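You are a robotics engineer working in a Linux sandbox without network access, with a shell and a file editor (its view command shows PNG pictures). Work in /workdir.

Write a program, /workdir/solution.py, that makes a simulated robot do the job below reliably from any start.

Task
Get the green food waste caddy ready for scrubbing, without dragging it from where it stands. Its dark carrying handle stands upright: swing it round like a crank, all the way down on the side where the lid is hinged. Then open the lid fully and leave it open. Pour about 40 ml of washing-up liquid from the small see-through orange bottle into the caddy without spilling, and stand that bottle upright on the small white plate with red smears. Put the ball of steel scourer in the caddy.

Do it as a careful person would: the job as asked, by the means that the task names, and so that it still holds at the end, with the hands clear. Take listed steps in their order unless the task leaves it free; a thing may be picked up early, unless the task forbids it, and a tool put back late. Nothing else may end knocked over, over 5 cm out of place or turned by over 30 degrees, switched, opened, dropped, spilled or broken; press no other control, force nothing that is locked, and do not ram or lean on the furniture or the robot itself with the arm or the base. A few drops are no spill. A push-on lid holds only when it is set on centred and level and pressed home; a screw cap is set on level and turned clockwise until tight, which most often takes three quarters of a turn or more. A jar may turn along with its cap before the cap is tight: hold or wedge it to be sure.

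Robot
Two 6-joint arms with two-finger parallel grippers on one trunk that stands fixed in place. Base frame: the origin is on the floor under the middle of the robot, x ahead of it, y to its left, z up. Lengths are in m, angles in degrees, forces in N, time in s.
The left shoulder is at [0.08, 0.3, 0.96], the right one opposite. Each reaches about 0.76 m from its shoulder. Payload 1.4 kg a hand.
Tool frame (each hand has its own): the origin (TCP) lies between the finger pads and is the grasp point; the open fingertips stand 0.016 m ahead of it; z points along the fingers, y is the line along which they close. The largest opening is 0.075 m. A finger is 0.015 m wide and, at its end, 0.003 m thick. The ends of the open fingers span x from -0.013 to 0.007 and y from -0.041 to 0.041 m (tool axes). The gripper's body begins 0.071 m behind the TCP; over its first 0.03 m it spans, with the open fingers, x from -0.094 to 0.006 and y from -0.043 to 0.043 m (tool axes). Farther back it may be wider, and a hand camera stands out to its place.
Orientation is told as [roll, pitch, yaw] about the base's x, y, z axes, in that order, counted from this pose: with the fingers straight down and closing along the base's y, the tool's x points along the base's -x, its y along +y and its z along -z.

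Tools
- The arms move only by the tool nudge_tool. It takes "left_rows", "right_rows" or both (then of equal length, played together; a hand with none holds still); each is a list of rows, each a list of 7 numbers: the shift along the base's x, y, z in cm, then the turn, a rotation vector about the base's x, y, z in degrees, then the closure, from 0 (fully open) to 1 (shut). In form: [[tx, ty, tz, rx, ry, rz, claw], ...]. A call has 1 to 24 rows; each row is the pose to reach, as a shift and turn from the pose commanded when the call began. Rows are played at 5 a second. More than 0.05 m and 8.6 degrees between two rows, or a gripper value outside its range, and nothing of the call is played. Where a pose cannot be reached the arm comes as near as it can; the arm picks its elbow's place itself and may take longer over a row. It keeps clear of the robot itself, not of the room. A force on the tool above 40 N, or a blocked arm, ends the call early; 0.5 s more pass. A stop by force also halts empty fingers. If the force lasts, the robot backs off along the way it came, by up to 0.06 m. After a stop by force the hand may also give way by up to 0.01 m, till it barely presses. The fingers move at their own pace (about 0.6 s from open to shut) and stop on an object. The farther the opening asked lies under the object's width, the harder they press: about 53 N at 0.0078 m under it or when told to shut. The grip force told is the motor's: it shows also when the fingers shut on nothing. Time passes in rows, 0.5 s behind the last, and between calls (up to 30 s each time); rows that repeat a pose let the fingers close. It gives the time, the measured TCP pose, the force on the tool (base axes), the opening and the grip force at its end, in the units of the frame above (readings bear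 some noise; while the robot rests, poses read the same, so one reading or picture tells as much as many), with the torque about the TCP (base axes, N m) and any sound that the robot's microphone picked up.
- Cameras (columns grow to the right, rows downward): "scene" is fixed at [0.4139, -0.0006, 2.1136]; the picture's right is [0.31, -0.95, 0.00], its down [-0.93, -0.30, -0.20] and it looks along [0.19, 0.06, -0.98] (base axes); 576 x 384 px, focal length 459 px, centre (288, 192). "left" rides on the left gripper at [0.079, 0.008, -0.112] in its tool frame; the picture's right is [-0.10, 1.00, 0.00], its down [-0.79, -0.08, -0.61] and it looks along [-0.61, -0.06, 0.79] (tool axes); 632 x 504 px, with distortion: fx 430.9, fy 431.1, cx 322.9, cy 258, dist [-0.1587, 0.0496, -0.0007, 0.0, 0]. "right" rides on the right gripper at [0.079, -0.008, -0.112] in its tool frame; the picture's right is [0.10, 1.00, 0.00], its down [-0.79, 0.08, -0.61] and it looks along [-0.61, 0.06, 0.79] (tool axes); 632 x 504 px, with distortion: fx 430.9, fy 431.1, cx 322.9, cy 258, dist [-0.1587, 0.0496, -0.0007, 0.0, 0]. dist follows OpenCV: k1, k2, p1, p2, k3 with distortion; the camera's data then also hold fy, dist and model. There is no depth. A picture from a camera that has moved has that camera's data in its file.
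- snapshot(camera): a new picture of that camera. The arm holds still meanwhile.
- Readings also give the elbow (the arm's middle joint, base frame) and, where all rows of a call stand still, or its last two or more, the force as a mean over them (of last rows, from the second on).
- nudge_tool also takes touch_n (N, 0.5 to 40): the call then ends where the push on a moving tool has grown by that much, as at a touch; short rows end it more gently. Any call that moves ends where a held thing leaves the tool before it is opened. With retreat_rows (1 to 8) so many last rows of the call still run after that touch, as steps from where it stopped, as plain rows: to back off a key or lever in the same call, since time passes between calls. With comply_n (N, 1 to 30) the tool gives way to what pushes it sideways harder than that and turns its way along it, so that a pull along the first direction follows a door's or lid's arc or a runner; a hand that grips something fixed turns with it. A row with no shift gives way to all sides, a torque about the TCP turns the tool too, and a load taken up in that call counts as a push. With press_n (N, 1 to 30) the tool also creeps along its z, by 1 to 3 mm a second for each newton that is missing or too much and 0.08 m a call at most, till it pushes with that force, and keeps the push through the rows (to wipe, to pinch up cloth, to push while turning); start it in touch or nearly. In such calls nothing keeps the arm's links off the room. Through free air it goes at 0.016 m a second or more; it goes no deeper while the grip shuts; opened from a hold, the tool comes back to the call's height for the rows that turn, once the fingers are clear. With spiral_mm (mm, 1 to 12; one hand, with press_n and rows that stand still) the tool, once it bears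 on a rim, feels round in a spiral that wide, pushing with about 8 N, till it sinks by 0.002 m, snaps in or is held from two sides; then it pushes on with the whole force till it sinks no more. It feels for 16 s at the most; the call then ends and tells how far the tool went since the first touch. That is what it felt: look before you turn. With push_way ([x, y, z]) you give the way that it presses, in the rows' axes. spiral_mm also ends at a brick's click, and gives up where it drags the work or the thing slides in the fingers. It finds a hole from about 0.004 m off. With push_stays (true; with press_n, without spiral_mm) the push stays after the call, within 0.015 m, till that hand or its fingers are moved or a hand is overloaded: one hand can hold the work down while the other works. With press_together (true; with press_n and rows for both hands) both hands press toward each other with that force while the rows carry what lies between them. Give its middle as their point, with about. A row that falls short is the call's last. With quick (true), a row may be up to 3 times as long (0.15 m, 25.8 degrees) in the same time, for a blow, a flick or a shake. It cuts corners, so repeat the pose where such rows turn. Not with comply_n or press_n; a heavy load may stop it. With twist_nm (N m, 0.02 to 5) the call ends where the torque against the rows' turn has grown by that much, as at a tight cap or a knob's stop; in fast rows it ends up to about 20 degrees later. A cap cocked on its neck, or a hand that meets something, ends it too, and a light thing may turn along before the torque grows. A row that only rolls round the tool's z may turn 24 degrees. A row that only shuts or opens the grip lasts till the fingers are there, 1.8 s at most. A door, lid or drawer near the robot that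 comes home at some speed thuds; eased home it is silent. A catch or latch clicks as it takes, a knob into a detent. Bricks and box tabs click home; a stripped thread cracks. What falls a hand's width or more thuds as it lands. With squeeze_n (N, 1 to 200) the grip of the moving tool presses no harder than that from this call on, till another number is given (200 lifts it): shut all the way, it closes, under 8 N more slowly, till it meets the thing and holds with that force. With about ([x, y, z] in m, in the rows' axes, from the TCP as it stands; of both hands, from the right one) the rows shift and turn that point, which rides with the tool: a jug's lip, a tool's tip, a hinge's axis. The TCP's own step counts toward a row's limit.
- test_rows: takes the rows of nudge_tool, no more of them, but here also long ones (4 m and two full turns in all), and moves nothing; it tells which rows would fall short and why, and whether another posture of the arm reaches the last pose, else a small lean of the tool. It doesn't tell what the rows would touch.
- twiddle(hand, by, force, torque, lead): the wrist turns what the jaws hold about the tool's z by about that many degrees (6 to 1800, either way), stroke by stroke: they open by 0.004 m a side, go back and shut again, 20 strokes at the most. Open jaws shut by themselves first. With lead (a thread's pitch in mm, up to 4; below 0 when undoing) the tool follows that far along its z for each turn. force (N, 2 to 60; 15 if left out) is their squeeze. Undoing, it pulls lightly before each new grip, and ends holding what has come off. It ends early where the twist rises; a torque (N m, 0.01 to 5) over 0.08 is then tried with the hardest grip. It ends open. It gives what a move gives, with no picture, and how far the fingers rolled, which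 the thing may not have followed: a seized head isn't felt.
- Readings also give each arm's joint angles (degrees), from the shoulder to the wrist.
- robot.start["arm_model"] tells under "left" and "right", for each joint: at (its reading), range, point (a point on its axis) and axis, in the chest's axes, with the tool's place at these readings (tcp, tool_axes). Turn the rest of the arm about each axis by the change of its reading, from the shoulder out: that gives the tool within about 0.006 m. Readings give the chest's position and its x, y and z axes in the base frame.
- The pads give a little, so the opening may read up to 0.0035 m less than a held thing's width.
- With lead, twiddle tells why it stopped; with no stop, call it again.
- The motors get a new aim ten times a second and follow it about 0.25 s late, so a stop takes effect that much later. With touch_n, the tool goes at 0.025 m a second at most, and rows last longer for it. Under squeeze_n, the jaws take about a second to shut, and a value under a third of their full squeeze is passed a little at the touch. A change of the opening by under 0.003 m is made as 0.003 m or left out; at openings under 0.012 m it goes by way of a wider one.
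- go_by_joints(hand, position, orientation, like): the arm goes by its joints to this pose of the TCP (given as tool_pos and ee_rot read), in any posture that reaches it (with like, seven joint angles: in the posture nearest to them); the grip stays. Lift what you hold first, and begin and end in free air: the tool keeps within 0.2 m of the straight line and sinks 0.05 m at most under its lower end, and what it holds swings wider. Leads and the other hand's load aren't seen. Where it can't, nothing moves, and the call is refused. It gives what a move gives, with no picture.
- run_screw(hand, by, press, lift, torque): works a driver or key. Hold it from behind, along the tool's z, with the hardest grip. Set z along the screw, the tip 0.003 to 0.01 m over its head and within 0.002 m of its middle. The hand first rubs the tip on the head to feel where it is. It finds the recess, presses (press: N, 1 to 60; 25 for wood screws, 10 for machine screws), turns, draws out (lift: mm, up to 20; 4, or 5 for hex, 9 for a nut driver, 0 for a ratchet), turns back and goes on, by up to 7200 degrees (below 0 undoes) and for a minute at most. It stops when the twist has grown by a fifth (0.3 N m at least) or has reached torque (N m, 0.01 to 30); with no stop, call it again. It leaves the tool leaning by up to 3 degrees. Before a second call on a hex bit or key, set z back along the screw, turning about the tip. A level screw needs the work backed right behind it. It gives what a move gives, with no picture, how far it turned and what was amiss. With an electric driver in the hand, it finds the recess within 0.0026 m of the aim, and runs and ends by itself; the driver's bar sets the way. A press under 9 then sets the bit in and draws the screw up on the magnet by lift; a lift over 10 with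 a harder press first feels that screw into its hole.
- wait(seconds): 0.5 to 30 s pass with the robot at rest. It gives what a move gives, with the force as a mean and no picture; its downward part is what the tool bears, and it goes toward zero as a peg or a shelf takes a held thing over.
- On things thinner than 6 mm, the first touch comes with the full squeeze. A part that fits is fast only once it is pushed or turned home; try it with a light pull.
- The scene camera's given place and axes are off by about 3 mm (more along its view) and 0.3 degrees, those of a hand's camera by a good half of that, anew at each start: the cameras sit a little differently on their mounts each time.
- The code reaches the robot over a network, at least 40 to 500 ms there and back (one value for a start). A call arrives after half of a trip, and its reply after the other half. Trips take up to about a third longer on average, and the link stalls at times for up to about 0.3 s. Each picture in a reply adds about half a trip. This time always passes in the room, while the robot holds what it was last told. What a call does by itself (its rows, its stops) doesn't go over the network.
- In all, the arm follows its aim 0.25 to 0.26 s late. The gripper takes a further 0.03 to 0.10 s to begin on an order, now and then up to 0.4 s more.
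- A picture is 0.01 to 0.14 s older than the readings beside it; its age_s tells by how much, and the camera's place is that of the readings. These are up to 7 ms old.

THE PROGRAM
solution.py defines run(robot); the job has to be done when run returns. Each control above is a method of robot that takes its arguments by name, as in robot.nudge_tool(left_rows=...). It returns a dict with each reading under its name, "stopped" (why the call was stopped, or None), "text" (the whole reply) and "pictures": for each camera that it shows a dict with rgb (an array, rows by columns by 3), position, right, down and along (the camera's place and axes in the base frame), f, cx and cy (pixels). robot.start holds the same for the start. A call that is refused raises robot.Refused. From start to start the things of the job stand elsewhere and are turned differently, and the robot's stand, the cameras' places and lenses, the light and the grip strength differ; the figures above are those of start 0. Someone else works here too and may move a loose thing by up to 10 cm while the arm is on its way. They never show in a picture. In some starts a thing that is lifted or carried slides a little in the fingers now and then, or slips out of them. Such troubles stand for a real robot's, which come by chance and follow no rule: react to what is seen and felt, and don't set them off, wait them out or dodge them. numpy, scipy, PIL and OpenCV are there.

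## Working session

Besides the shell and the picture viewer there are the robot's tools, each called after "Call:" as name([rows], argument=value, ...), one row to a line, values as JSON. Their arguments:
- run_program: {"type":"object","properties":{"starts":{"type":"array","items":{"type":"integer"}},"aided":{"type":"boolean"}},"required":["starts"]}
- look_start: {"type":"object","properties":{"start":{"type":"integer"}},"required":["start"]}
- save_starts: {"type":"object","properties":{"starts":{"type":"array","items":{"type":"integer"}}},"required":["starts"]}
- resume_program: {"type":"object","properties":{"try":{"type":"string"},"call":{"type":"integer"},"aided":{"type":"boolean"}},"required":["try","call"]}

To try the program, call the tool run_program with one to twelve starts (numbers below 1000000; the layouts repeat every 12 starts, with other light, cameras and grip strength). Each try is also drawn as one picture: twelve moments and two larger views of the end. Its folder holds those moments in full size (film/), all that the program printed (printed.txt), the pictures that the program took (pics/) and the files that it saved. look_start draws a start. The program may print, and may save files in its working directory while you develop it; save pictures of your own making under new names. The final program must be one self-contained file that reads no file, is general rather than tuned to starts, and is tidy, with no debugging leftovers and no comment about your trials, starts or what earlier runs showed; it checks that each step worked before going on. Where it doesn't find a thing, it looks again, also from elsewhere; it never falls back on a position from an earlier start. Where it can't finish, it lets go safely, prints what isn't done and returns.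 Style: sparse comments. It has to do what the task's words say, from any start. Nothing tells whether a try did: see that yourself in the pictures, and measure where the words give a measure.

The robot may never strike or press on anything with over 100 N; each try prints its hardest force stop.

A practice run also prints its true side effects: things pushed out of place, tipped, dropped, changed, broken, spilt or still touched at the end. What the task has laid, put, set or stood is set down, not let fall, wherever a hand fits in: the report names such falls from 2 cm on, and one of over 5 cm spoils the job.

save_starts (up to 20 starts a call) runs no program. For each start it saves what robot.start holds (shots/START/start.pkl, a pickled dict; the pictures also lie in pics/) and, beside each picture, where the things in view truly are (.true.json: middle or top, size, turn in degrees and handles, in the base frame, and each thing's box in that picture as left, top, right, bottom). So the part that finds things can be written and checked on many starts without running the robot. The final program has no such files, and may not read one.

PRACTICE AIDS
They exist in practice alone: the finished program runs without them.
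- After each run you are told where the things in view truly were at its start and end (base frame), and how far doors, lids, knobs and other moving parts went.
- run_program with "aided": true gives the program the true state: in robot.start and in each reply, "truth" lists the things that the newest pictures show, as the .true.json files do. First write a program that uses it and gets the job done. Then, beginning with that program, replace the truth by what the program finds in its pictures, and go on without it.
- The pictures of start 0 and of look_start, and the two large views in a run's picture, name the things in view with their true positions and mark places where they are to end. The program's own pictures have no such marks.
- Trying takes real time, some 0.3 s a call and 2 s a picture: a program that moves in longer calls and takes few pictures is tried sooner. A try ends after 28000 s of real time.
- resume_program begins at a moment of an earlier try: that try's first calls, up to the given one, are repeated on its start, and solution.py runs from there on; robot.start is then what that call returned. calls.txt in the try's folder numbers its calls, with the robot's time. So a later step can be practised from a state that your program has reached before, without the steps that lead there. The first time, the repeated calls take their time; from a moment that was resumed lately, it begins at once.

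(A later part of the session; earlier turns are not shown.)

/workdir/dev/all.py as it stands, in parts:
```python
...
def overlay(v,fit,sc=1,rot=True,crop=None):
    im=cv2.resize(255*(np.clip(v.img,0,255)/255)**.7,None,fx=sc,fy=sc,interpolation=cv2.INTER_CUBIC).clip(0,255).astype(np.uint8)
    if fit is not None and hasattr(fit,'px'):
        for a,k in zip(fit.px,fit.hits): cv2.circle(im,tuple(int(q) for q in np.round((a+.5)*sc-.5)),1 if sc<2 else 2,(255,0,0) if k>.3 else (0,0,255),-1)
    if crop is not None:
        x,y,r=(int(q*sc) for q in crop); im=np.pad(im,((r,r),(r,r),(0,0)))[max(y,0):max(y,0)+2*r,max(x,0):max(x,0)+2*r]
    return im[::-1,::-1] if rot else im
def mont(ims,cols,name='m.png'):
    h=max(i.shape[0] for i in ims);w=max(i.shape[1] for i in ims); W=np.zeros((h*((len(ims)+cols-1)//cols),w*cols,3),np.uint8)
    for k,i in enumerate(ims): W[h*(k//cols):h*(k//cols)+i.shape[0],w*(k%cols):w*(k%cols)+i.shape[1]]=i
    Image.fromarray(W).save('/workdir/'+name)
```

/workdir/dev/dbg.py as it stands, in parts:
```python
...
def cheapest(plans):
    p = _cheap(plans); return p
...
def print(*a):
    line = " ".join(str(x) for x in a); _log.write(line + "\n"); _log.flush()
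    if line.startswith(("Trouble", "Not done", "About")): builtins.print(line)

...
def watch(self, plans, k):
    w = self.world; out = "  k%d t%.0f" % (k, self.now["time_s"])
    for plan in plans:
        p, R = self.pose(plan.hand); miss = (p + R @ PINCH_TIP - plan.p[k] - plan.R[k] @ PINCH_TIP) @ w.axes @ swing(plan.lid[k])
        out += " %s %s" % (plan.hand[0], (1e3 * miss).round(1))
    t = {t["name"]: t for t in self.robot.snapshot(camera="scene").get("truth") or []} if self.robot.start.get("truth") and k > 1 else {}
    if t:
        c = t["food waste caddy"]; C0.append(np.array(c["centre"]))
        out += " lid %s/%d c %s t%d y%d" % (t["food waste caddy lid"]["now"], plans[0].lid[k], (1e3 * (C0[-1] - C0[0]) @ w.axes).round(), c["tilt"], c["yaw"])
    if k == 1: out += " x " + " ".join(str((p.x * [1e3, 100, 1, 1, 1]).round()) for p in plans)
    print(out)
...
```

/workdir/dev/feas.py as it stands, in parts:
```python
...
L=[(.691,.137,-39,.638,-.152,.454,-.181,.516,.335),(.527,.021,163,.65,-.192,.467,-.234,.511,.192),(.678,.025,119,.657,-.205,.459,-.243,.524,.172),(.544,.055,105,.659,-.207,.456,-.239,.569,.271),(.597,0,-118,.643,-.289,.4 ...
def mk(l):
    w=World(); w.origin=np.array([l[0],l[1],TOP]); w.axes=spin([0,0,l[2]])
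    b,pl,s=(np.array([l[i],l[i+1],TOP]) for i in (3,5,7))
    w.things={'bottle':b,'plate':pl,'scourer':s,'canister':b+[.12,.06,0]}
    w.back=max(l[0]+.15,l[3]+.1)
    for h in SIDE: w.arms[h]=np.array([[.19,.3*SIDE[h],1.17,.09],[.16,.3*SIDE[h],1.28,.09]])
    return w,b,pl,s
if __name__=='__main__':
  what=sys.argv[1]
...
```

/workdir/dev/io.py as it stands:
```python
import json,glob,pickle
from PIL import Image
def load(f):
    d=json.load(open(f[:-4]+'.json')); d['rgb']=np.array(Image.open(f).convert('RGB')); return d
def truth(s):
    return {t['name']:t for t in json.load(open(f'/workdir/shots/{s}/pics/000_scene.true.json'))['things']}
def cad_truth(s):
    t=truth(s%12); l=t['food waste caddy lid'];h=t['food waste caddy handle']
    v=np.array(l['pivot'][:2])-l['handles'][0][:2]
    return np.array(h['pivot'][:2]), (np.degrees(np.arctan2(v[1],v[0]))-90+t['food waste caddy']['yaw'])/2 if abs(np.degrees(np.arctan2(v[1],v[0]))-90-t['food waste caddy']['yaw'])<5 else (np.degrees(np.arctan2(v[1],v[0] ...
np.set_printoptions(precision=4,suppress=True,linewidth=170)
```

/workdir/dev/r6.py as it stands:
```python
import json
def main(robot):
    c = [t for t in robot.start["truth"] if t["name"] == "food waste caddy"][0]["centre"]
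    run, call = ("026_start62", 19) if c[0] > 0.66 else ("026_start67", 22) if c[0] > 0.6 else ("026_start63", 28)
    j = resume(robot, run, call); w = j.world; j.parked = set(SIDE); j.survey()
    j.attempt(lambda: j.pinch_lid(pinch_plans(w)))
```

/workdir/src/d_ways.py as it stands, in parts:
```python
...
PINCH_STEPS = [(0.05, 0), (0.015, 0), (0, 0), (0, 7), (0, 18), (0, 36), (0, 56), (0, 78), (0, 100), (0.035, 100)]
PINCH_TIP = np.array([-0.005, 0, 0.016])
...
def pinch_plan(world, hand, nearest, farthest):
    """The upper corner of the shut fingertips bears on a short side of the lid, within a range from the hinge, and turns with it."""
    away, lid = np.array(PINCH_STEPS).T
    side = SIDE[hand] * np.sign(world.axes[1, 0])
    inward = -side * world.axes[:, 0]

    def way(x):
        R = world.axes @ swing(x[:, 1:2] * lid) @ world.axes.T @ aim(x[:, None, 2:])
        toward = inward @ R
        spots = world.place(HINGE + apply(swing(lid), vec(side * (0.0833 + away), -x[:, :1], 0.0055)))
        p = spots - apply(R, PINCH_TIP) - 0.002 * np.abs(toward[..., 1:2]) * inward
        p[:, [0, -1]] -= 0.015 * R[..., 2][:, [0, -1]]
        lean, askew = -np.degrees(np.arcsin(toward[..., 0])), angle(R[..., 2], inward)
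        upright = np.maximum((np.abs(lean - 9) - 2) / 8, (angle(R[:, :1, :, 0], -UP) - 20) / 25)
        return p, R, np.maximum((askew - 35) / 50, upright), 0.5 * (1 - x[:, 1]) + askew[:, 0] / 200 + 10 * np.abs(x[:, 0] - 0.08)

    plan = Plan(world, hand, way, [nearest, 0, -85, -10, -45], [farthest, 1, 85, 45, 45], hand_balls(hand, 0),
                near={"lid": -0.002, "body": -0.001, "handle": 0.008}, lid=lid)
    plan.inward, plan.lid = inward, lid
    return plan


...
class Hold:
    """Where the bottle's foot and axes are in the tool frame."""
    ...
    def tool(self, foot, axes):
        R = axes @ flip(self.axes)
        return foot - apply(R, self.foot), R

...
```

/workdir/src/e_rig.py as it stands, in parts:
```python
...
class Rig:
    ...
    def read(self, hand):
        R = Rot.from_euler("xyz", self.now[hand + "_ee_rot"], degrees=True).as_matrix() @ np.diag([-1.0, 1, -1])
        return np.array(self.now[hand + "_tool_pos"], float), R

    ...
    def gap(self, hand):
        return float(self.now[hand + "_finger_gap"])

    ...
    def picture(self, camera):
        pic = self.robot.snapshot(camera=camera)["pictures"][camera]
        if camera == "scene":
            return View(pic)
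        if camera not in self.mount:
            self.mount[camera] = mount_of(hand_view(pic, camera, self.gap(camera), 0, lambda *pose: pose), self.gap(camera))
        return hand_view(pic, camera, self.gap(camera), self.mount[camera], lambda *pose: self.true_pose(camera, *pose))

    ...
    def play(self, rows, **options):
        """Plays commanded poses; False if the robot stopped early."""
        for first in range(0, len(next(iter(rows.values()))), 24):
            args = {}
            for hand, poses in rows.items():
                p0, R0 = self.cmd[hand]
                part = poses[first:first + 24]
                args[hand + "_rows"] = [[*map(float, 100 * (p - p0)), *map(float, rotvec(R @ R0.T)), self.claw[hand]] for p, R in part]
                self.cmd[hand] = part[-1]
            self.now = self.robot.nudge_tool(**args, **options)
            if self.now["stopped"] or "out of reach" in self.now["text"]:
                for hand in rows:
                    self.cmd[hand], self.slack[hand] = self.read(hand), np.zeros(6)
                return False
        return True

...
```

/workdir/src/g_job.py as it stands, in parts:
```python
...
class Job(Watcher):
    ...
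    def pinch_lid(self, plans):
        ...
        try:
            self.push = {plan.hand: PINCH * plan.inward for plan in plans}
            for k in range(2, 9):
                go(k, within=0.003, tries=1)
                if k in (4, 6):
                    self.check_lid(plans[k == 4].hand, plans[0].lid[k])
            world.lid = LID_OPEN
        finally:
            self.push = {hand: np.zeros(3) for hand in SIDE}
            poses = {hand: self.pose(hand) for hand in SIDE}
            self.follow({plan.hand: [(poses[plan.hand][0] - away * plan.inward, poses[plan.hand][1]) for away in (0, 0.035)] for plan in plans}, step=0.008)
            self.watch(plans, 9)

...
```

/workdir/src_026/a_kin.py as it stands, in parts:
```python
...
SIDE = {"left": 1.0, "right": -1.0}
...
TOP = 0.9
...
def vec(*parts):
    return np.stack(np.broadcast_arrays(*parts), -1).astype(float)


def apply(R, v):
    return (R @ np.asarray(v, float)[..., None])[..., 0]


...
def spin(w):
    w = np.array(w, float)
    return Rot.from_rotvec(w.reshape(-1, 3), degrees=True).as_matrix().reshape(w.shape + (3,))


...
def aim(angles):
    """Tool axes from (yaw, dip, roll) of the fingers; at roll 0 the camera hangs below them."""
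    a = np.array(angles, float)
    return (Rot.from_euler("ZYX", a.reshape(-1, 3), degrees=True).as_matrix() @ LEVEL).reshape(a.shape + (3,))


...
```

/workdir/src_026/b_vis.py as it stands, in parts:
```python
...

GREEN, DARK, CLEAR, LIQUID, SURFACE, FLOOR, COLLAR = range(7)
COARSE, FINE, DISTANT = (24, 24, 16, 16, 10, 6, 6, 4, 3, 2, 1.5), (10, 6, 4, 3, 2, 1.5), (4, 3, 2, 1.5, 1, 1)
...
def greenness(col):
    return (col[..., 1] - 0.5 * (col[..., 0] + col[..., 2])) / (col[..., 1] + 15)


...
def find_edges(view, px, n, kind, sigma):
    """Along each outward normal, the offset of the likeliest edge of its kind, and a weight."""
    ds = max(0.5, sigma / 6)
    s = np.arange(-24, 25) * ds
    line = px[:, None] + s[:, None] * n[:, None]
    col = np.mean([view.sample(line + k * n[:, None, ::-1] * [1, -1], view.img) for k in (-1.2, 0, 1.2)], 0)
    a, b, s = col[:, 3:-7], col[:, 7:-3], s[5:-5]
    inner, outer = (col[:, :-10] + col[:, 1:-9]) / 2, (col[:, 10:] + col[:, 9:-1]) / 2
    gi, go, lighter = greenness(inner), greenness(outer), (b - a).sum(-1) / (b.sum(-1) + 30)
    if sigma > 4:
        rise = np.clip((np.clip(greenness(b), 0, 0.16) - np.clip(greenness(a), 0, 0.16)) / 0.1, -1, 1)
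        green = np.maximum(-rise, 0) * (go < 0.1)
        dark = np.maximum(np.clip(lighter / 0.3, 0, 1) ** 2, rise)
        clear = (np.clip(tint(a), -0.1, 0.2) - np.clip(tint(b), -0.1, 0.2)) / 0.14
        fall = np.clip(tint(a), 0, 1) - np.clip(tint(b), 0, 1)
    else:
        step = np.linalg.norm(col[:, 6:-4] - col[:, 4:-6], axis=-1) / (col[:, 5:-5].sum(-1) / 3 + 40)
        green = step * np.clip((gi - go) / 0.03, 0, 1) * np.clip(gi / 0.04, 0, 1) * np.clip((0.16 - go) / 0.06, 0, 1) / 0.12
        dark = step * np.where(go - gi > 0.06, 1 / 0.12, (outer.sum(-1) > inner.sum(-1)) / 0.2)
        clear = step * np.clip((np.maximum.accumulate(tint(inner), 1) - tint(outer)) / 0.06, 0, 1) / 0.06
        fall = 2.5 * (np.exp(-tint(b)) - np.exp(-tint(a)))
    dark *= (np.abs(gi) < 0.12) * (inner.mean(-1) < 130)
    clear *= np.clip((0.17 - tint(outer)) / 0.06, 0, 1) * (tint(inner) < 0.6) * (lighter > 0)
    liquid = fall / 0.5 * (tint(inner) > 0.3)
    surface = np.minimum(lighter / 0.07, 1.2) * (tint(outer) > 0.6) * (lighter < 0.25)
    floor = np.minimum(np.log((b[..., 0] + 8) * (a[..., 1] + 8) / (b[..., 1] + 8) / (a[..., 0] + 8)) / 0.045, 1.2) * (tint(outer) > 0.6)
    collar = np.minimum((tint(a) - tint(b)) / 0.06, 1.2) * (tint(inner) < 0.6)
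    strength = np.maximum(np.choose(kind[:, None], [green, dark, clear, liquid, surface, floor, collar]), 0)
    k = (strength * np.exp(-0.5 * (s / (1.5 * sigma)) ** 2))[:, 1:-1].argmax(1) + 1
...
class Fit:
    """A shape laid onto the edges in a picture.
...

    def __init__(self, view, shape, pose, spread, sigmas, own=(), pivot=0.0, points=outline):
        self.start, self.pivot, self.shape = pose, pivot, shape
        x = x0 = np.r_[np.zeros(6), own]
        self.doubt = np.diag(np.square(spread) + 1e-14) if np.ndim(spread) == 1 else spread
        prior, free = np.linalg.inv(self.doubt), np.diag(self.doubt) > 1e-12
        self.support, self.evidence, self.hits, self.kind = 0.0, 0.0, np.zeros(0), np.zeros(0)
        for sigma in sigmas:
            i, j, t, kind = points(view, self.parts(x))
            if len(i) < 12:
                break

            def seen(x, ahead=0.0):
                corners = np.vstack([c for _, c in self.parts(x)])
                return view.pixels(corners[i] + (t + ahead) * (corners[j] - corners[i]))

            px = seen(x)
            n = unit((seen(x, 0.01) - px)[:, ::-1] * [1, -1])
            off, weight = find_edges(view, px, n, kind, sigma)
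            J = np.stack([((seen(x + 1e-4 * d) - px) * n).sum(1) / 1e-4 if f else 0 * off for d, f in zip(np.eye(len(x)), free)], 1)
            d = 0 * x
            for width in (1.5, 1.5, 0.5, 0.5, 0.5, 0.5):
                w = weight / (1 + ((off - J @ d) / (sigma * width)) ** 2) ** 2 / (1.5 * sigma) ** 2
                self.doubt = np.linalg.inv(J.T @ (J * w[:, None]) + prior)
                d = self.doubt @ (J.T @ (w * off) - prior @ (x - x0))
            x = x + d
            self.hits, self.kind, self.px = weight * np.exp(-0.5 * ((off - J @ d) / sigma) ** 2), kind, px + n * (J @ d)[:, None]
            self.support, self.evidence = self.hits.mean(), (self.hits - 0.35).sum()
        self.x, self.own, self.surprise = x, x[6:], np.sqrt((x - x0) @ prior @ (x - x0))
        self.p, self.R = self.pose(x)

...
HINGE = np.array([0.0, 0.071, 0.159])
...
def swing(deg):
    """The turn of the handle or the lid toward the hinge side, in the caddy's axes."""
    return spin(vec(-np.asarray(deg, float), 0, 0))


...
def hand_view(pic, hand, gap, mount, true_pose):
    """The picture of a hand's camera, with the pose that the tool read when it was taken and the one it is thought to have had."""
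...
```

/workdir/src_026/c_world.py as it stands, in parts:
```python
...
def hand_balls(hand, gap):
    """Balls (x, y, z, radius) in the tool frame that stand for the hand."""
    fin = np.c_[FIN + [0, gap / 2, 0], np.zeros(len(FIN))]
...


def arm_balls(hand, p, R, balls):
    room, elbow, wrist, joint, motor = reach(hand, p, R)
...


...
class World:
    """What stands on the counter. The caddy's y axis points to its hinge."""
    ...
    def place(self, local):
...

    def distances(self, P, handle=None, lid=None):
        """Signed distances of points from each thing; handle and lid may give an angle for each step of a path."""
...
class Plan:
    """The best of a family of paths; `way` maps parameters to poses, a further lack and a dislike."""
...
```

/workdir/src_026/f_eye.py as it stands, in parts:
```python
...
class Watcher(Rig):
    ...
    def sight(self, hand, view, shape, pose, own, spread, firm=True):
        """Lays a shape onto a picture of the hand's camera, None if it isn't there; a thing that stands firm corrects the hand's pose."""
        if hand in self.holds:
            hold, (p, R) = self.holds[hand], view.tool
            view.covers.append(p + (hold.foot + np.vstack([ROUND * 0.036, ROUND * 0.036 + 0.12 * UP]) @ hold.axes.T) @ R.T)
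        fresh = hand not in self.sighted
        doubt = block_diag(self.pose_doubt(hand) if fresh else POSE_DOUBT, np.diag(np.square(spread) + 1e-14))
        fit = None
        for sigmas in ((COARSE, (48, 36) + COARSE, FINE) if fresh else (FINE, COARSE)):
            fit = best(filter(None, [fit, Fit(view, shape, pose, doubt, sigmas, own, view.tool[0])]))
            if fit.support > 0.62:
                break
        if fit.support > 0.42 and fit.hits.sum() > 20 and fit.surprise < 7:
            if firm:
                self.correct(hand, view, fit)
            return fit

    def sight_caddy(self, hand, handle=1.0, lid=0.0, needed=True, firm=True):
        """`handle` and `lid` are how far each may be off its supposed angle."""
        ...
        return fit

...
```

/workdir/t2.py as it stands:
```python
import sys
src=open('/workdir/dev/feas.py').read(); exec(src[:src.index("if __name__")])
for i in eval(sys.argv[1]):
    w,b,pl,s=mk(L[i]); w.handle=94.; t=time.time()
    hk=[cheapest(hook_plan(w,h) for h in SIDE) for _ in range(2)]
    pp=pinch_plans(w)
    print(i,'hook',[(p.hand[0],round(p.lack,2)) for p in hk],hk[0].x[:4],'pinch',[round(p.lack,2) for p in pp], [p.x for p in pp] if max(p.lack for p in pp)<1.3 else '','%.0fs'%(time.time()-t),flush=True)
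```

```bash
cd /workdir && grep nudge runs/033_start67/moves.txt | tail -3 | sed 's/nudge_tool//; s/  */ /g' | cut -c1-260; cat > t3.py <<'EOF'
import sys
src=open('/workdir/dev/feas.py').read(); exec(src[:src.index("if __name__")])
w,b,pl,s=mk(L[2]); w.handle=94.; w.things['canister']=np.array([.767,-.145,TOP])
hand='right'; away, lid = np.array(PINCH_STEPS).T; side=-1; inward=-side*w.axes[:,0]; balls=hand_balls(hand,0)
def way(x):
    R = w.axes @ swing(x[:, 1:2] * lid) @ w.axes.T @ aim(x[:, None, 2:])
    toward = inward @ R
    spots = w.place(HINGE + apply(swing(lid), vec(side * (0.0833 + away), -x[:, :1], 0.0055)))
    p = spots - apply(R, PINCH_TIP) - 0.002 * np.abs(toward[..., 1:2]) * inward
    p[:, [0, -1]] -= 0.015 * R[..., 2][:, [0, -1]]
    lean = -np.degrees(np.arcsin(toward[..., 0]))
    return p, R, np.maximum((np.abs(lean - 9) - 2) / LEAN,0), 0.1 * (1 - x[:, 1])
for LEAN,RO in((8,45),(1000,110)):
  for yaw in (45,52,60,68):
    pl=cheapest(Plan(w,hand,way,[.05,0,yaw,-20,-RO],[.095,1,yaw,45,RO],balls,near={"lid": -0.002, "body": -0.001, "handle": 0.008},lid=lid) for _ in range(2))
    room,P,rad=arm_balls(hand,pl.p,pl.R,balls); d=w.distances(P[None],lid=lid)
    print(yaw,'%.2f'%pl.lack,pl.x,'room',room.round(),{k:int(1e3*(v[0]-rad).min()) for k,v in d.items() if (v[0]-rad).min()<.03})
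EOF
python3 t3.py
```

```text
59 83.0 l n5 cmd [ 563. 191. 1156.] [-67.5 -6.6 22.4] read [ 578. 207. 1143.] [-63.1 -6.5 20.1] F [10.9, 2.8, -0.4] gap 0.0 r n5 cmd [ 544. 30. 1137.] [ 66.4 -0.5 -66.7] read [ 556. 17. 1131.] [ 64. 0.3 -65.8] F [7.7, -0.1, 0.9] gap 0.0
61 85.3 l n5 cmd [ 535. 201. 1151.] [-68. -10.5 27.7] read [ 548. 216. 1137.] [-64.2 -10.6 24.6] F [7.0, 4.2, -0.5] gap 0.0 r n5 cmd [ 516. 37. 1135.] [ 67.3 -3.2 -88.3] read [ 528. 26. 1130.] [ 64.4 -2.5 -87.8] F [6.5, -0.7, 0.9] gap 0.0
63 88.0 l n7 cmd [ 554. 248. 1153.] [-64.1 -10.3 24.7] read [ 552. 248. 1155.] [-64.1 -10.5 24.6] F [-4.6, -2.2, -0.7] gap 0.0 r n7 cmd [ 514. -3. 1137.] [ 64.4 -2.5 -87.7] read [ 516. -2. 1132.] [ 64.1 -2. -87.5] F [4.3, 3.1, 0.3] gap 0.0
45 0.89 [ 0.05   0.313 45.    17.413  2.288] room [ 3.  5.  8. 12. 19. 32. 48. 49. 35. 33.] {'bottle': 10, 'canister': 19, 'body': 1, 'lid': 0, 'handle': 18}
52 1.53 [ 0.05   0.282 52.    13.511  7.958] room [ 0.  3.  7. 10. 16. 27. 40. 39. 35. 33.] {'bottle': -2, 'canister': 16, 'body': 0, 'lid': 0, 'handle': 18}
60 1.76 [  0.075   0.018  60.      0.224 -29.268] room [11. 13. 16. 15. 15. 18. 26. 30. 29. 24.] {'bottle': -6, 'canister': -6, 'body': 3, 'lid': 1, 'handle': 5}
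68 1.61 [  0.062   0.003  68.      1.051 -30.449] room [ 3.  7. 11. 10. 10. 12. 19. 21. 19. 14.] {'bottle': -3, 'canister': -3, 'body': 3, 'lid': 1, 'handle': 15}
45 0.52 [ 0.05   0.355 45.    14.51  20.574] room [ 6.  8. 11. 16. 23. 36. 48. 40. 22. 19.] {'bottle': 17, 'canister': 17, 'body': -2, 'lid': -3, 'handle': 18}
52 0.91 [  0.05    0.217  52.     21.452 -51.081] room [ 3.  6.  9. 11. 16. 26. 40. 44. 43. 38.] {'bottle': 11, 'canister': 9, 'body': 4, 'lid': 0, 'handle': 20}
60 1.06 [  0.05    0.297  60.     19.429 -78.751] room [ 6. 11. 14. 18. 21. 23. 25. 28. 32. 28.] {'bottle': 9, 'canister': 6, 'body': 5, 'lid': -1, 'handle': 24}
68 1.26 [  0.05    0.002  68.      8.988 -44.753] room [ 0.  7. 10.  9.  9. 10. 15. 23. 22. 17.] {'bottle': 2, 'canister': 4, 'body': 4, 'lid': 0, 'handle': 19}
```

```bash
cd /workdir && python3 - <<'EOF'
p='src/d_ways.py'; s=open(p).read()
s=s.replace("R = world.axes @ swing(x[:, 1:2] * lid) @ world.axes.T @ aim(x[:, None, 2:])","R = spin(vec(0, 0, x[:, 2:3] * lid)) @ world.axes @ swing(x[:, 1:2] * lid) @ world.axes.T @ aim(x[:, None, 3:])")
s=s.replace("np.maximum((askew - 35) / 50, upright), 0.5 * (1 - x[:, 1]) + askew[:, 0] / 200 + 10 * np.abs(x[:, 0] - 0.08)","np.maximum((askew - 35) / (48 - 0.27 * lid), upright), 0.5 * (1 - x[:, 1] + np.abs(x[:, 2])) + askew[:, 0] / 200 + 10 * np.abs(x[:, 0] - 0.08)")
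s=s.replace("[nearest, 0, -85, -10, -45], [farthest, 1, 85, 45, 45]","[nearest, 0, -0.4, -85, -10, -45], [farthest, 1, 0.4, 85, 45, 45]")
s=s.replace("(np.abs(lean - 9) - 2) / 8,","(np.abs(lean - 9) - 2) / (8 + 0.1 * lid),")
open(p,'w').write(s)
p='src/g_job.py'; s=open(p).read()
s=s.replace('''            self.push = {hand: np.zeros(3) for hand in SIDE}
            poses''','''            self.push, self.slack = ({hand: np.zeros(n) for hand in SIDE} for n in (3, 6))
            poses''')
open(p,'w').write(s)
EOF
sed -i 's/p.x \* \[1e3, 100, 1, 1, 1\]/p.x * [1e3, 100, 100, 1, 1, 1]/' dev/dbg.py; python3 t2.py "[2,2,3,7]" | sed 's/np.float64//g; s/  */ /g'; ./build.sh dev/r6.py
```

```text
2 hook [('l', (1.13)), ('l', (1.45))] [ 0.024 -42.423 -4.215 -75.274] pinch [(0.0), (0.92)] [array([ 0.058, 1. , 0. , -59.18 , 6.846, 7.852]), array([ 0.058, 0.216, 0.261, 40.381, 17.722, 3.717])] 6s
2 hook [('l', (1.26)), ('l', (1.36))] [ 0.024 -42.764 -3.355 -61.097] pinch [(0.0), (0.9)] [array([ 0.056, 1. , -0.001, -59.425, 6.91 , 9.698]), array([ 0.056, 0.186, 0.277, 41.412, 17.525, 3.911])] 6s
3 hook [('l', (0.78)), ('l', (0.94))] [ 0.023 -75.605 -7.05 -70.745] pinch [(0.0), (0.0)] [array([ 0.08 , 1. , 0.001, -66.104, 10.336, -13.794]), array([ 0.08 , 0.555, 0.004, 79.229, 15.838, 9.01 ])] 7s
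7 hook [('r', (1.45)), ('r', (1.59))] [ -0.024 49.728 -10. 77.936] pinch [(0.43), (0.0)] [array([ 0.08 , 0.292, -0.035, -61.757, 11.908, 6.05 ]), array([ 0.08 , 1. , 0.001, 74.564, 6.747, 18.764])] 6s
built
```

Call:
resume_program(try="026_start62", call=19, aided=true)

```text
start 62: the program ran to its end; ended at 73 s after 47 calls; force stops 0; side effects: none; picture: runs/034_start62/film.png
truly, at the start (base frame, m): food waste caddy handle middle [0.678, 0.026, 1.105], turned to 0.0 degrees (shut -94.0, open 94.0); food waste caddy lid middle [0.679, 0.026, 1.065], turned to -0.0 degrees (shut 0.0, open 108.0); washing-up liquid bottle middle [0.657, -0.205, 0.969], turned -58.0 degrees; food waste caddy middle [0.678, 0.025, 0.979], turned 119.0 degrees; side plate middle [0.459, -0.243, 0.91], turned 15.0 degrees; steel scourer middle [0.524, 0.172, 0.912], turned -121.0 degrees; left pan cupboard door middle [0.402, 0.484, 0.51], turned to 0.0 degrees (shut 0.0, open 108.0)
truly, at the end (base frame, m): food waste caddy handle middle [0.612, -0.015, 1.025], turned to -94.0 degrees (shut -94.0, open 94.0); food waste caddy lid middle [0.592, -0.025, 1.126], turned to 108.0 degrees (shut 0.0, open 108.0); washing-up liquid bottle middle [0.657, -0.205, 0.969], turned -58.0 degrees; food waste caddy middle [0.681, 0.015, 0.979], turned 114.0 degrees; side plate middle [0.459, -0.243, 0.91], turned 15.0 degrees; steel scourer middle [0.524, 0.172, 0.912], turned -121.0 degrees; powder lid middle [0.767, -0.145, 1.124], turned -18.0 degrees; soap pump middle [0.753, -0.246, 1.056], slid to -0.0 (shut 0.0, open 0.009); scouring powder canister middle [0.767, -0.145, 1.013], turned -18.0 degrees; clear soap dispenser middle [0.758, -0.241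, 0.972], turned -70.0 degrees; crumpled paper towel middle [0.751, -0.317, 0.918], its own corners [[0.705, -0.263, 0.9], [0.807, -0.354, 0.892], [0.825, -0.319, 0.9], [0.715, -0.254, 0.902]], 55% lying open; creased paper towel middle [0.829, -0.287, 0.932], its own corners [[0.825, -0.225, 0.9], [0.862, -0.316, 0.9], [0.881, -0.339, 0.961], [0.811, -0.247, 0.973]], 29% lying open; blue scouring cloth middle [0.877, -0.39, 0.935], its own corners [[0.825, -0.357, 0.915], [0.847, -0.447, 0.922], [0.922, -0.411, 0.958], [0.92, -0.329, 0.919]], 88% lying open
truly, parts that move: food waste caddy handle turns from -94 (shut) to 94 (open) degrees: 0 at the start, -94 to 0 on the way, -94 at the end; food waste caddy lid turns from 0 (shut) to 108 (open) degrees: -0 at the start, -0 to 108 on the way, 108 at the end; left pan cupboard door turns from 0 (shut) to 108 (open) degrees: 0 at the start, 0 to 0 on the way, 0 at the end; soap pump slides from 0 (shut) to 9 (open) mm: -0 at the start, -0 to -0 on the way, -0 at the end
```

```bash
cd /workdir && for r in 034_start62; do grep -E "^  k|Trou|NO|heard" runs/$r/log.txt | sed 's/  */ /g' | cut -c1-150; done
```

```text
 k1 t48 l [0.9 0.5 0.3] r [0.1 0.2 2. ] x [ 56. 100. 0. -61. 7. -4.] [56. 16. 27. 41. 18. 4.]
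 k2 t52 l [4.5 0.8 0.6] r [-3.6 -0.7 3.8] lid -0.0/0 c [0. 0. 0.] t0 y119
 k2 t54 l [ 1.3 -1.2 -0.3] r [-1.1 0.1 -0.3] lid -0.0/0 c [0. 0. 0.] t0 y119
 k2 t56 l [-0.3 0.4 0. ] r [ 3.6 0.3 -0.5] lid -0.0/0 c [0. 0. 0.] t0 y119
 k3 t58 l [-1.9 -2.3 -0.6] r [ 2.6 1.2 -0.5] lid 5.7/7 c [-2. -1. 0.] t0 y118
 k4 t60 l [-3.2 -0.8 -2.5] r [ 1. -0.9 -3.7] lid 14.3/18 c [-3. -1. 0.] t0 y119
 k5 t62 l [-2.7 -0.8 -2. ] r [ 1.1 1.3 -2.5] lid 32.4/36 c [-3. 1. 0.] t0 y118
 k6 t65 l [-2.3 -1.6 -1.3] r [ 1.3 2.3 -2.3] lid 53.5/56 c [-4. 1. 0.] t0 y117
 k7 t68 l [-2.5 -1.4 -0.7] r [ 0.7 -2.7 0.7] lid 76.6/78 c [-7. 3. 0.] t0 y116
 k8 t70 l [-1.6 -0.6 -1.7] r [ 1.2 -6.1 -0.8] lid 100.6/100 c [-10. 2. 0.] t0 y114
 k9 t72 l [-18.6 4.8 -4.6] r [ 12.6 -7.5 -12.7] lid 108.0/100 c [-10. 2. 0.] t0 y114
```

```bash
cd /workdir
cat dev/all.py; cat > dev/sv.py <<'EOF'
import sys, re, glob, pickle, json, os, time
exec(''.join(open(f).read() for f in sorted(glob.glob('/workdir/src/*.py'))))
from PIL import Image
np.set_printoptions(suppress=True, precision=1, linewidth=200)
def loadpic(f):
    d = json.load(open(f[:-4] + '.json')); d['rgb'] = np.array(Image.open(f).convert('RGB')); return d
def cases(run, kind='cad'):
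    D = '/workdir/runs/%s/' % run; states = pickle.load(open(D + 'states.pkl', 'rb')); gap = {'left': .075, 'right': .075}
    pics = [f for f in sorted(glob.glob(D + 'pics/*.png')) if not os.path.basename(f).startswith('000')]; k = 0
    for l in open(D + 'moves.txt'):
        for h, g in re.findall(r' ([lr]) n\d+ cmd.*? gap ([\d.]+)', l): gap['left' if h == 'l' else 'right'] = float(g) / 1000
        m = re.match(r'(\d+) snap (\w+) #(\d+)', l)
        if not m: continue
        f = pics[k]; k += 1; cam = m.group(2); assert cam in f, (f, l)
        if not glob.glob(D + 'fit%03d_%s*' % (int(m.group(3)), cam[0] + kind if cam != 'scene' else kind)): continue
        j = Job.__new__(Job); d, w, h = pickle.loads(states[int(m.group(1))]); j.__dict__.update(d); j.world = World(); j.world.__dict__.update(w)
        j.holds = {a: Hold(*v) for a, v in h.items()}; pic = loadpic(f)
        class R:
            def snapshot(self, camera): return {'pictures': {camera: pic}}
        j.robot = R(); j.now = {a + '_finger_gap': g for a, g in gap.items()}
        if cam != 'scene':
            rd = hand_view(pic, cam, gap[cam], 0, lambda *p: p).read; j.read = lambda hand, rd=rd: rd
        yield int(m.group(3)), cam, j, f
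_b = best; last = [None]
def best(fits):
    last[0] = _b(fits); return last[0]
if __name__ == '__main__':
    for run in sys.argv[1:]:
        out = []
        for n, cam, j, f in cases(run):
            w = j.world; fresh = cam not in j.sighted
            r = j.sight_caddy(cam, handle=10 if 1 < abs(w.handle) < 85 else 1, lid=6 if 1 < w.lid < 100 else 0, needed=False); ft = last[0]
            out.append('%d%s:%d%s' % (n, '*' * fresh, 100 * ft.support, '' if r else '!') + ('(%d)' % len(ft.hits) if len(ft.hits) < 80 else ''))
        print(run, ' '.join(out))
EOF
time python3 dev/sv.py 026_start62 026_start63 026_start66 026_start67 024_start63 024_start66 2>&1 | tail -12; ls runs | tr '\n' ' '
```

```text
import sys,time,glob
exec(''.join(open(f).read() for f in sorted(glob.glob('/workdir/src/*.py'))))
exec(open('/workdir/dev/io.py').read())
def thing(s,n): return np.array(truth(s%12)[{'bottle':'washing-up liquid bottle','plate':'side plate','scourer':'steel scourer'}[n]]['centre'])
def pics(run,cam): return sorted(glob.glob(f'/workdir/runs/{run}/pics/*{cam}.png'))
def overlay(v,fit,sc=1,rot=True,crop=None):
    im=cv2.resize(255*(np.clip(v.img,0,255)/255)**.7,None,fx=sc,fy=sc,interpolation=cv2.INTER_CUBIC).clip(0,255).astype(np.uint8)
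    if fit is not None and hasattr(fit,'px'):
        for a,k in zip(fit.px,fit.hits): cv2.circle(im,tuple(int(q) for q in np.round((a+.5)*sc-.5)),1 if sc<2 else 2,(255,0,0) if k>.3 else (0,0,255),-1)
    if crop is not None:
        x,y,r=(int(q*sc) for q in crop); im=np.pad(im,((r,r),(r,r),(0,0)))[max(y,0):max(y,0)+2*r,max(x,0):max(x,0)+2*r]
    return im[::-1,::-1] if rot else im
def mont(ims,cols,name='m.png'):
    h=max(i.shape[0] for i in ims);w=max(i.shape[1] for i in ims); W=np.zeros((h*((len(ims)+cols-1)//cols),w*cols,3),np.uint8)
    for k,i in enumerate(ims): W[h*(k//cols):h*(k//cols)+i.shape[0],w*(k%cols):w*(k%cols)+i.shape[1]]=i
    Image.fromarray(W).save('/workdir/'+name)
026_start62 2*:88 3:83 4:77 5:93 7*:88 8*:75 9:79 10:74 11:72 12:71 13:72 14:56 15:67 16:89 17:73 19*:70 20:51 21:48 22:45 23:46 25*:78 26*:71 27:71 28:72 29:72 30:71 31:51 32:42 33:40! 35*:81 36*:80 37:79 38:71 39:78 40:70 41:68 42:78 43:88 44:47 45:87
026_start63 2*:38! 4*:72 5:78 6:71 7:70 9*:9!(49) 11*:76 12*:75 13:70 14:66 15:69 16:62 17:55 18:72 19:80 20:88 21:38!
026_start66 2*:93 3:94 4:87 5:80 7*:50 8:31! 10*:61 11:56 12:54 13:50 14:65 15:51 16:48 17:44 18:32! 20*:90 21:89 22:89 23:89 24:87 25:87 26:97 27:94 28:95
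026_start67 2*:94 3:89 4:93 5:88 7*:73 8*:73 9:64 10:73 11:61 12:73 13:10! 15*:78 16*:69 17:69 18:66 19:68 20:66 21:55 22:67 23:74 24:21!
024_start63 2*:39! 4*:74 5:79 6:70 7:59 9*:75 10*:60 11:73 12:54 13:73 14:50 15:63 16:67 17:19! 18:33! 19:9! 20:18! 21:20! 22:5! 23:0! 24:5! 25:0! 26:1! 27:0! 28:2! 30*:76 31*:73 32:73 33:72 34:72 35:72 36:73 37:58 38:70 39:63 40:86 41:79 42:84 43:85 44:91 45:91 46:0! 47:18! 48:0! 49:14! 51*:82(45) 52:89 53:93 54:98 55:82 56:91 57:89 58:93 59:92 65*:86(59) 73*:79(73) 73*:82!(24) 73*:91
024_start66 2*:93 3:95 4:90 5:85 7*:63(79) 8:62 9:78 10:80 11:84 12:85 13:56 14:1! 15:4! 27*:19!
003_start0 004_start11 005_start11 006_start11 007_start11 008_start11 009_start11 010_start11 011_start11 012_start11 013_start11 014_start36 014_start37 014_start38 014_start39 014_start40 014_start41 014_start42 014_start43 014_start44 014_start45 014_start46 014_start47 015_start11 016_start11 017_start11 018_start11 019_start11 020_start48 020_start49 020_start50 020_start51 020_start54 020_start55 021_start48 022_start49 023_start52 023_start53 023_start56 023_start57 023_start58 024_start63 024_start66 025_start66 026_start62 026_start63 026_start66 026_start67 027_start67 028_start67 029_start67 030_start67 031_start67 032_start62 033_start67 034_start62 
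real	0m44.049s
user	0m42.759s
sys	0m1.006s
```

```bash
cd /workdir && python3 - <<'EOF'
p='src/b_vis.py'; s=open(p).read()
s=s.replace('''        green = step * np.clip((gi - go) / 0.03, 0, 1) * np.clip(gi / 0.04, 0, 1) * np.clip((0.16 - go) / 0.06, 0, 1) / 0.12
''','''        green = step * np.clip((gi - go) / 0.03, 0, 1) * np.clip(gi / 0.04, 0, 1) * np.clip((0.16 - go) / 0.06, 0, 1) / 0.12
        sheen = np.minimum(step / 0.12, 0.8) * (gi > np.maximum(go - 0.01, -0.015)) * (go < 0.08) * (inner.mean(-1) > 50)
        green = np.maximum(green, sheen * bool(view.covers))
''')
s=s.replace('''own=(), pivot=0.0, points=outline):
        self.start, self.pivot, self.shape = pose, pivot, shape
        x = x0 = np.r_[np.zeros(6), own]
''','''own=(), pivot=0.0, points=outline, guess=0.0):
        self.start, self.pivot, self.shape = pose, pivot, shape
        x0 = np.r_[np.zeros(6), own]
        x = x0 + guess
''')
open(p,'w').write(s)
p='src/f_eye.py'; s=open(p).read()
s=s.replace('''        fit = None
        for sigmas in ((COARSE, (48, 36) + COARSE, FINE) if fresh else (FINE, COARSE)):
            fit = best(filter(None, [fit, Fit(view, shape, pose, doubt, sigmas, own, view.tool[0])]))
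''','''        shifts = [doubt[:, :3] @ way / np.sqrt(way @ doubt[:3, :3] @ way) for way in view.R.T[:2]]
        trials = [(COARSE, 0.0), ((48, 36) + COARSE, 0.0), (FINE, 0.0)] + [(COARSE, k * shift) for k in (1.3, -1.3) for shift in shifts]
        fit = None
        for sigmas, guess in trials if fresh else [(FINE, 0.0), (COARSE, 0.0)]:
            fit = best(filter(None, [fit, Fit(view, shape, pose, doubt, sigmas, own, view.tool[0], guess=guess)]))
''')
open(p,'w').write(s)
EOF
time python3 dev/sv.py 026_start62 026_start63 026_start66 026_start67 024_start63 024_start66 2>&1 | tail -12
```

```text
026_start62 2*:88 3:83 4:76 5:93 7*:88 8*:76 9:79 10:74 11:72 12:71 13:72 14:57 15:67 16:89 17:74 19*:70 20:53 21:49 22:45 23:46 25*:78 26*:71 27:71 28:72 29:72 30:71 31:51 32:44 33:41! 35*:81 36*:80 37:79 38:71 39:78 40:70 41:68 42:78 43:88 44:47 45:87
026_start63 2*:39! 4*:71 5:78 6:71 7:71 9*:31!(60) 11*:76 12*:75 13:70 14:66 15:69 16:62 17:56 18:74 19:81 20:88 21:38!
026_start66 2*:93 3:94 4:87 5:80 7*:51 8:32! 10*:61 11:57 12:54 13:50 14:66 15:52 16:50 17:47 18:35! 20*:90 21:89 22:89 23:89 24:87 25:87 26:97 27:94 28:95
026_start67 2*:94 3:88 4:93 5:88 7*:73 8*:73 9:64 10:73 11:61 12:73 13:10! 15*:78 16*:69 17:69 18:67 19:68 20:65 21:57 22:62 23:73 24:28!
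024_start63 2*:42 4*:73 5:79 6:70 7:59 9*:75 10*:60 11:73 12:54 13:73 14:50 15:65 16:67 17:21! 18:34! 19:16! 20:19! 21:29! 22:8! 23:11! 24:6! 25:6! 26:7! 27:10! 28:16! 30*:77 31*:73 32:73 33:72 34:72 35:72 36:73 37:58 38:74 39:63 40:87 41:79 42:85 43:85 44:91 45:91 46:10! 47:20! 48:13! 49:20! 51*:79(45) 52:89 53:94 54:98 55:83 56:91 57:89 58:93 59:92 65*:86(59) 73*:79(73) 73*:82!(24) 73*:91
024_start66 2*:93 3:95 4:90 5:85 7*:63(79) 8:62 9:78 10:79 11:84 12:85 13:61 14:6! 15:17! 27*:20!
real	0m49.299s
user	0m48.368s
sys	0m0.809s
```

```bash
cd /workdir && cat > t4.py <<'EOF'
import sys; a=sys.argv[1:]; sys.argv=['']; __name__='x'
exec(open('/workdir/dev/sv.py').read())
exec(open('/workdir/dev/all.py').read().split('\n',4)[4].split('def pics')[1].split('\n',1)[1])
ims=[]
for spec in a:
    run,num=spec.split(':')
    for n,cam,j,f in cases(run):
        if n==int(num):
            w=j.world; v=j.picture(cam); j.picture=lambda c: v
            j.sight_caddy(cam, handle=10 if 1 < abs(w.handle) < 85 else 1, lid=6 if 1 < w.lid < 100 else 0, needed=False); ft=last[0]
            print(spec,ft.support,ft.x*1e3*np.array([1,1,1,.001,.001,.001,.001,.001]), 'wb', np.asarray(loadpic(f)['rgb'],float).mean((0,1))/v.img.mean((0,1))*100)
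            ims.append(overlay(v,ft,1)[200:])
            break
mont(ims,2)
EOF
python3 t4.py 026_start66:8 026_start66:18 026_start63:2 026_start62:22
```

```text
026_start66:8 0.32778130172190817 [ 0.6  1.  -2.  -0.2  0.3  0.1 93.   0. ] wb [101.6 101.2  97.1]
026_start66:18 0.3595482520864157 [ 1.6  1.   2.9  0.3 -0.3  0.4 93.  67.7] wb [101.2 100.9  97.8]
026_start63:2 0.39749211502927695 [ 4.9  0.4 -2.6  1.2 -2.  -0.4  0.2  0. ] wb [100.4 100.6  98.9]
026_start62:22 0.45664823714832803 [-0.3  0.2  0.3 -0.2  0.1  0.  94.   0. ] wb [ 99.6 100.5  99.8]
```

View /workdir/m.png

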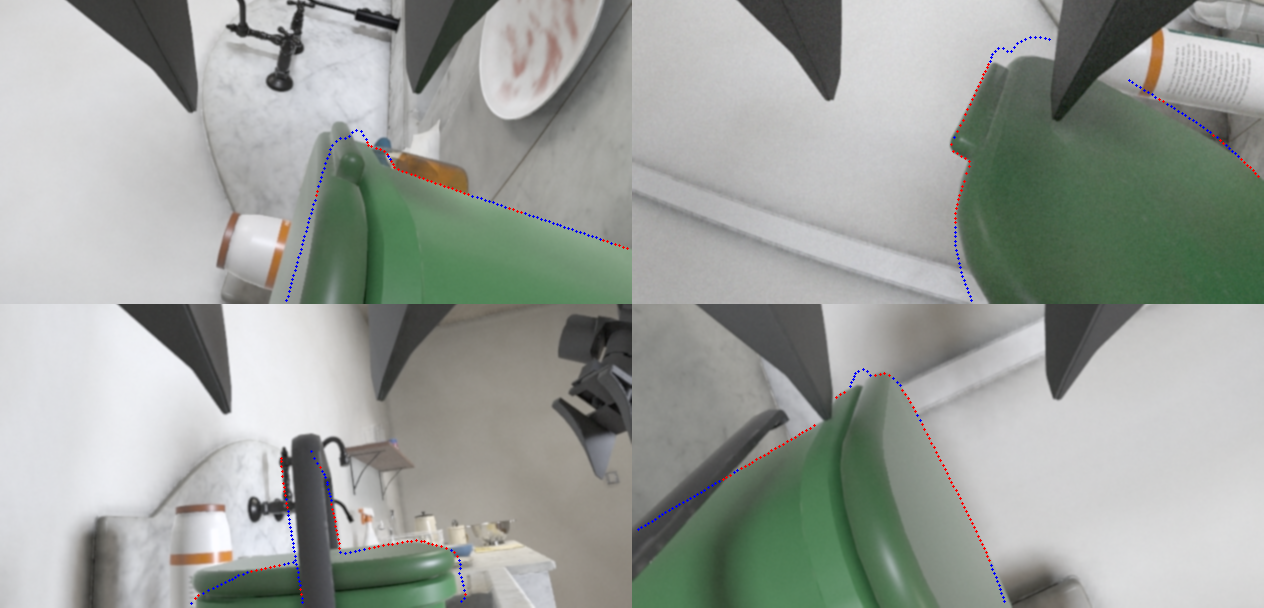

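```bash
cd /workdir && cat > t5.py <<'EOF'
import sys; a=sys.argv[1:]; sys.argv=['']; __name__='x'
exec(open('/workdir/dev/sv.py').read())
ims=[]
for spec in a:
    run,num=spec.split(':')
    for n,cam,j,f in cases(run):
        if n==int(num):
            v=j.picture(cam); g=greenness(v.img)[::-1,::-1][200:]
            ims.append(cv2.applyColorMap(np.clip((g+0.03)/0.13*255,0,255).astype(np.uint8),cv2.COLORMAP_JET)[...,::-1]); break
Image.fromarray(np.vstack([np.hstack(ims[:2]),np.hstack(ims[2:])])).save('m.png')
EOF
python3 t5.py 026_start66:8 026_start66:16 026_start63:2 026_start62:22
```

```text
(no output)
```

View /workdir/m.png

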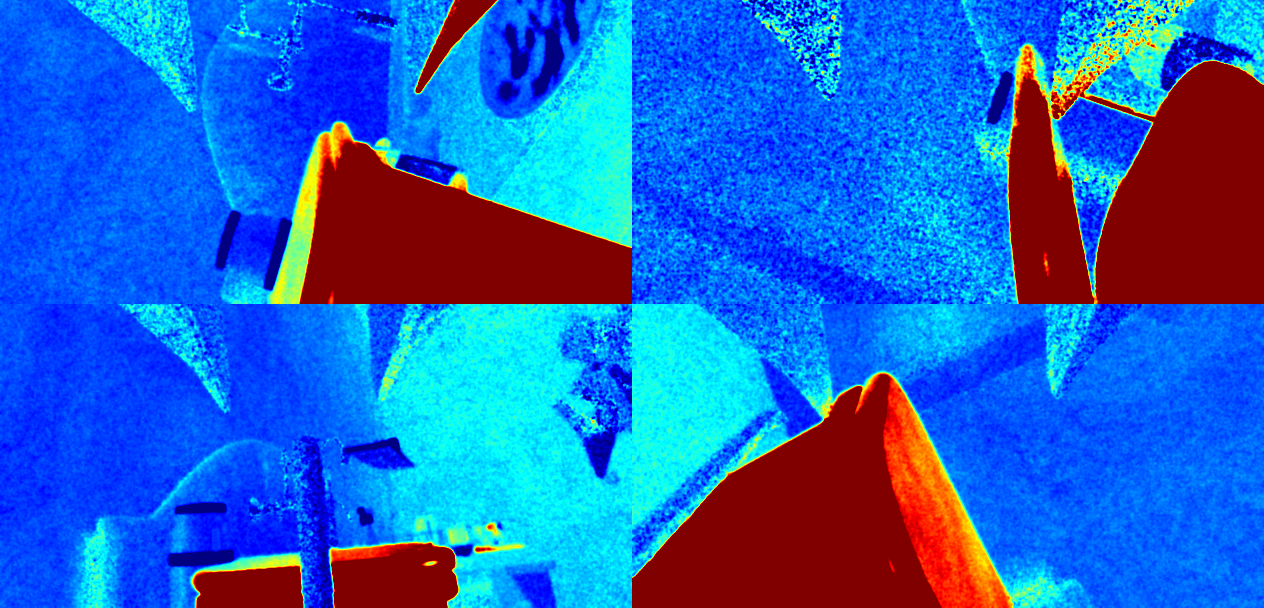

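```bash
cd /workdir && python3 - <<'EOF'
p='src/b_vis.py'; s=open(p).read()
s=s.replace('''        sheen = np.minimum(step / 0.12, 0.8) * (gi > np.maximum(go - 0.01, -0.015)) * (go < 0.08) * (inner.mean(-1) > 50)
        green = np.maximum(green, sheen * bool(view.covers))
''','')
s=s.replace('''        rise = np.clip((np.clip(greenness(b), 0, 0.16) - np.clip(greenness(a), 0, 0.16)) / 0.1, -1, 1)
        green = np.maximum(-rise, 0) * (go < 0.1)
''','''        rise = np.clip((np.clip(greenness(b), 0, 0.16) - np.clip(greenness(a), 0, 0.16)) / 0.1, -1, 1)
        green = np.minimum((np.clip(greenness(a), 0.1 * pale, pale) - np.clip(greenness(b), 0.1 * pale, pale)) / (0.55 * pale), 1) * (go < 0.7 * pale)
''')
s=s.replace('''np.clip((0.16 - go) / 0.06, 0, 1) / 0.12''','''np.clip((1 - go / pale) / 0.4, 0, 1) / 0.12''')
s=s.replace('''    if sigma > 4:
''','''    pale = PALE if view.covers else 0.16
    if sigma > 4:
''')
s=s.replace('GREEN, DARK, CLEAR','PALE = float(__import__("os").environ.get("PALE", 0.06))\nGREEN, DARK, CLEAR',1)
open(p,'w').write(s)
EOF
for P in 0.055 0.075; do (PALE=$P python3 dev/sv.py 026_start62 026_start63 026_start66 026_start67 > o$P.txt 2>&1 &) ; done; sleep 45; cat o0.055.txt o0.075.txt; rm o0.0*.txt
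```

```text
026_start62 2*:82 3:81 4:75 5:92 7*:86 8*:75 9:78 10:75 11:72 12:71 13:54 14:53 15:66 16:89 17:72 19*:59 20:51 21:48 22:45 23:46 25*:77 26*:70 27:71 28:71 29:70 30:70 31:46 32:51 33:39! 35*:79 36*:73 37:74 38:69 39:74 40:71 41:67 42:77 43:88 44:41! 45:85
026_start63 2*:73 4*:74 5:76 6:65 7:57 9*:44(54) 11*:76 12*:73 13:69 14:67 15:69 16:61 17:56 18:71 19:79 20:86 21:32!
026_start66 2*:91 3:94 4:85 5:75 7*:61 8:53 10*:56 11:48 12:47 13:46 14:61 15:47 16:49 17:48 18:43 20*:66 21:76 22:79 23:79 24:82 25:83 26:96 27:96 28:94
026_start67 2*:92 3:88 4:90 5:87 7*:72 8*:72 9:61 10:70 11:60 12:71 13:12! 15*:72 16*:68 17:61 18:67 19:57 20:66 21:56 22:62 23:74 24:21!
026_start62 2*:85 3:82 4:77 5:93 7*:88 8*:75 9:78 10:75 11:72 12:71 13:61 14:54 15:67 16:88 17:73 19*:65 20:52 21:48 22:45 23:46 25*:79 26*:70 27:71 28:71 29:71 30:70 31:47 32:51 33:39! 35*:81 36*:75 37:77 38:70 39:76 40:71 41:68 42:78 43:88 44:42 45:85
026_start63 2*:38! 4*:72 5:77 6:68 7:64 9*:44(54) 11*:76 12*:74 13:70 14:66 15:70 16:62 17:55 18:72 19:79 20:87 21:34!
026_start66 2*:93 3:94 4:85 5:79 7*:66 8:56 10*:60 11:53 12:51 13:49 14:63 15:49 16:50 17:46 18:43 20*:82 21:87 22:88 23:87 24:85 25:86 26:97 27:94 28:94
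026_start67 2*:93 3:88 4:92 5:87 7*:72 8*:73 9:64 10:72 11:61 12:71 13:12! 15*:75 16*:68 17:66 18:67 19:63 20:65 21:55 22:64 23:74 24:21!
```

```bash
cd /workdir && PALE=0.065 python3 t4.py 026_start66:8 026_start66:12 026_start67:9 026_start63:7
```

```text
026_start66:8 0.5508433383510675 [ 0.1  0.3  5.5 -0.6 -0.3  0.1 93.   0. ] wb [101.6 101.2  97.1]
026_start66:12 0.49877775013966935 [ 0.5  0.4 -0.1 -0.1 -0.1  0.  93.   0. ] wb [101.1 101.   97.8]
026_start67:9 0.6295329536130835 [ 0.2  1.7  0.8 -0.  -0.2  0.1 93.1  0. ] wb [ 98.7 101.4  99.9]
026_start63:7 0.6069219884334273 [-4.   4.   2.3 -0.6  0.   0.1 67.7  0. ] wb [100.  100.6  98.9]
```

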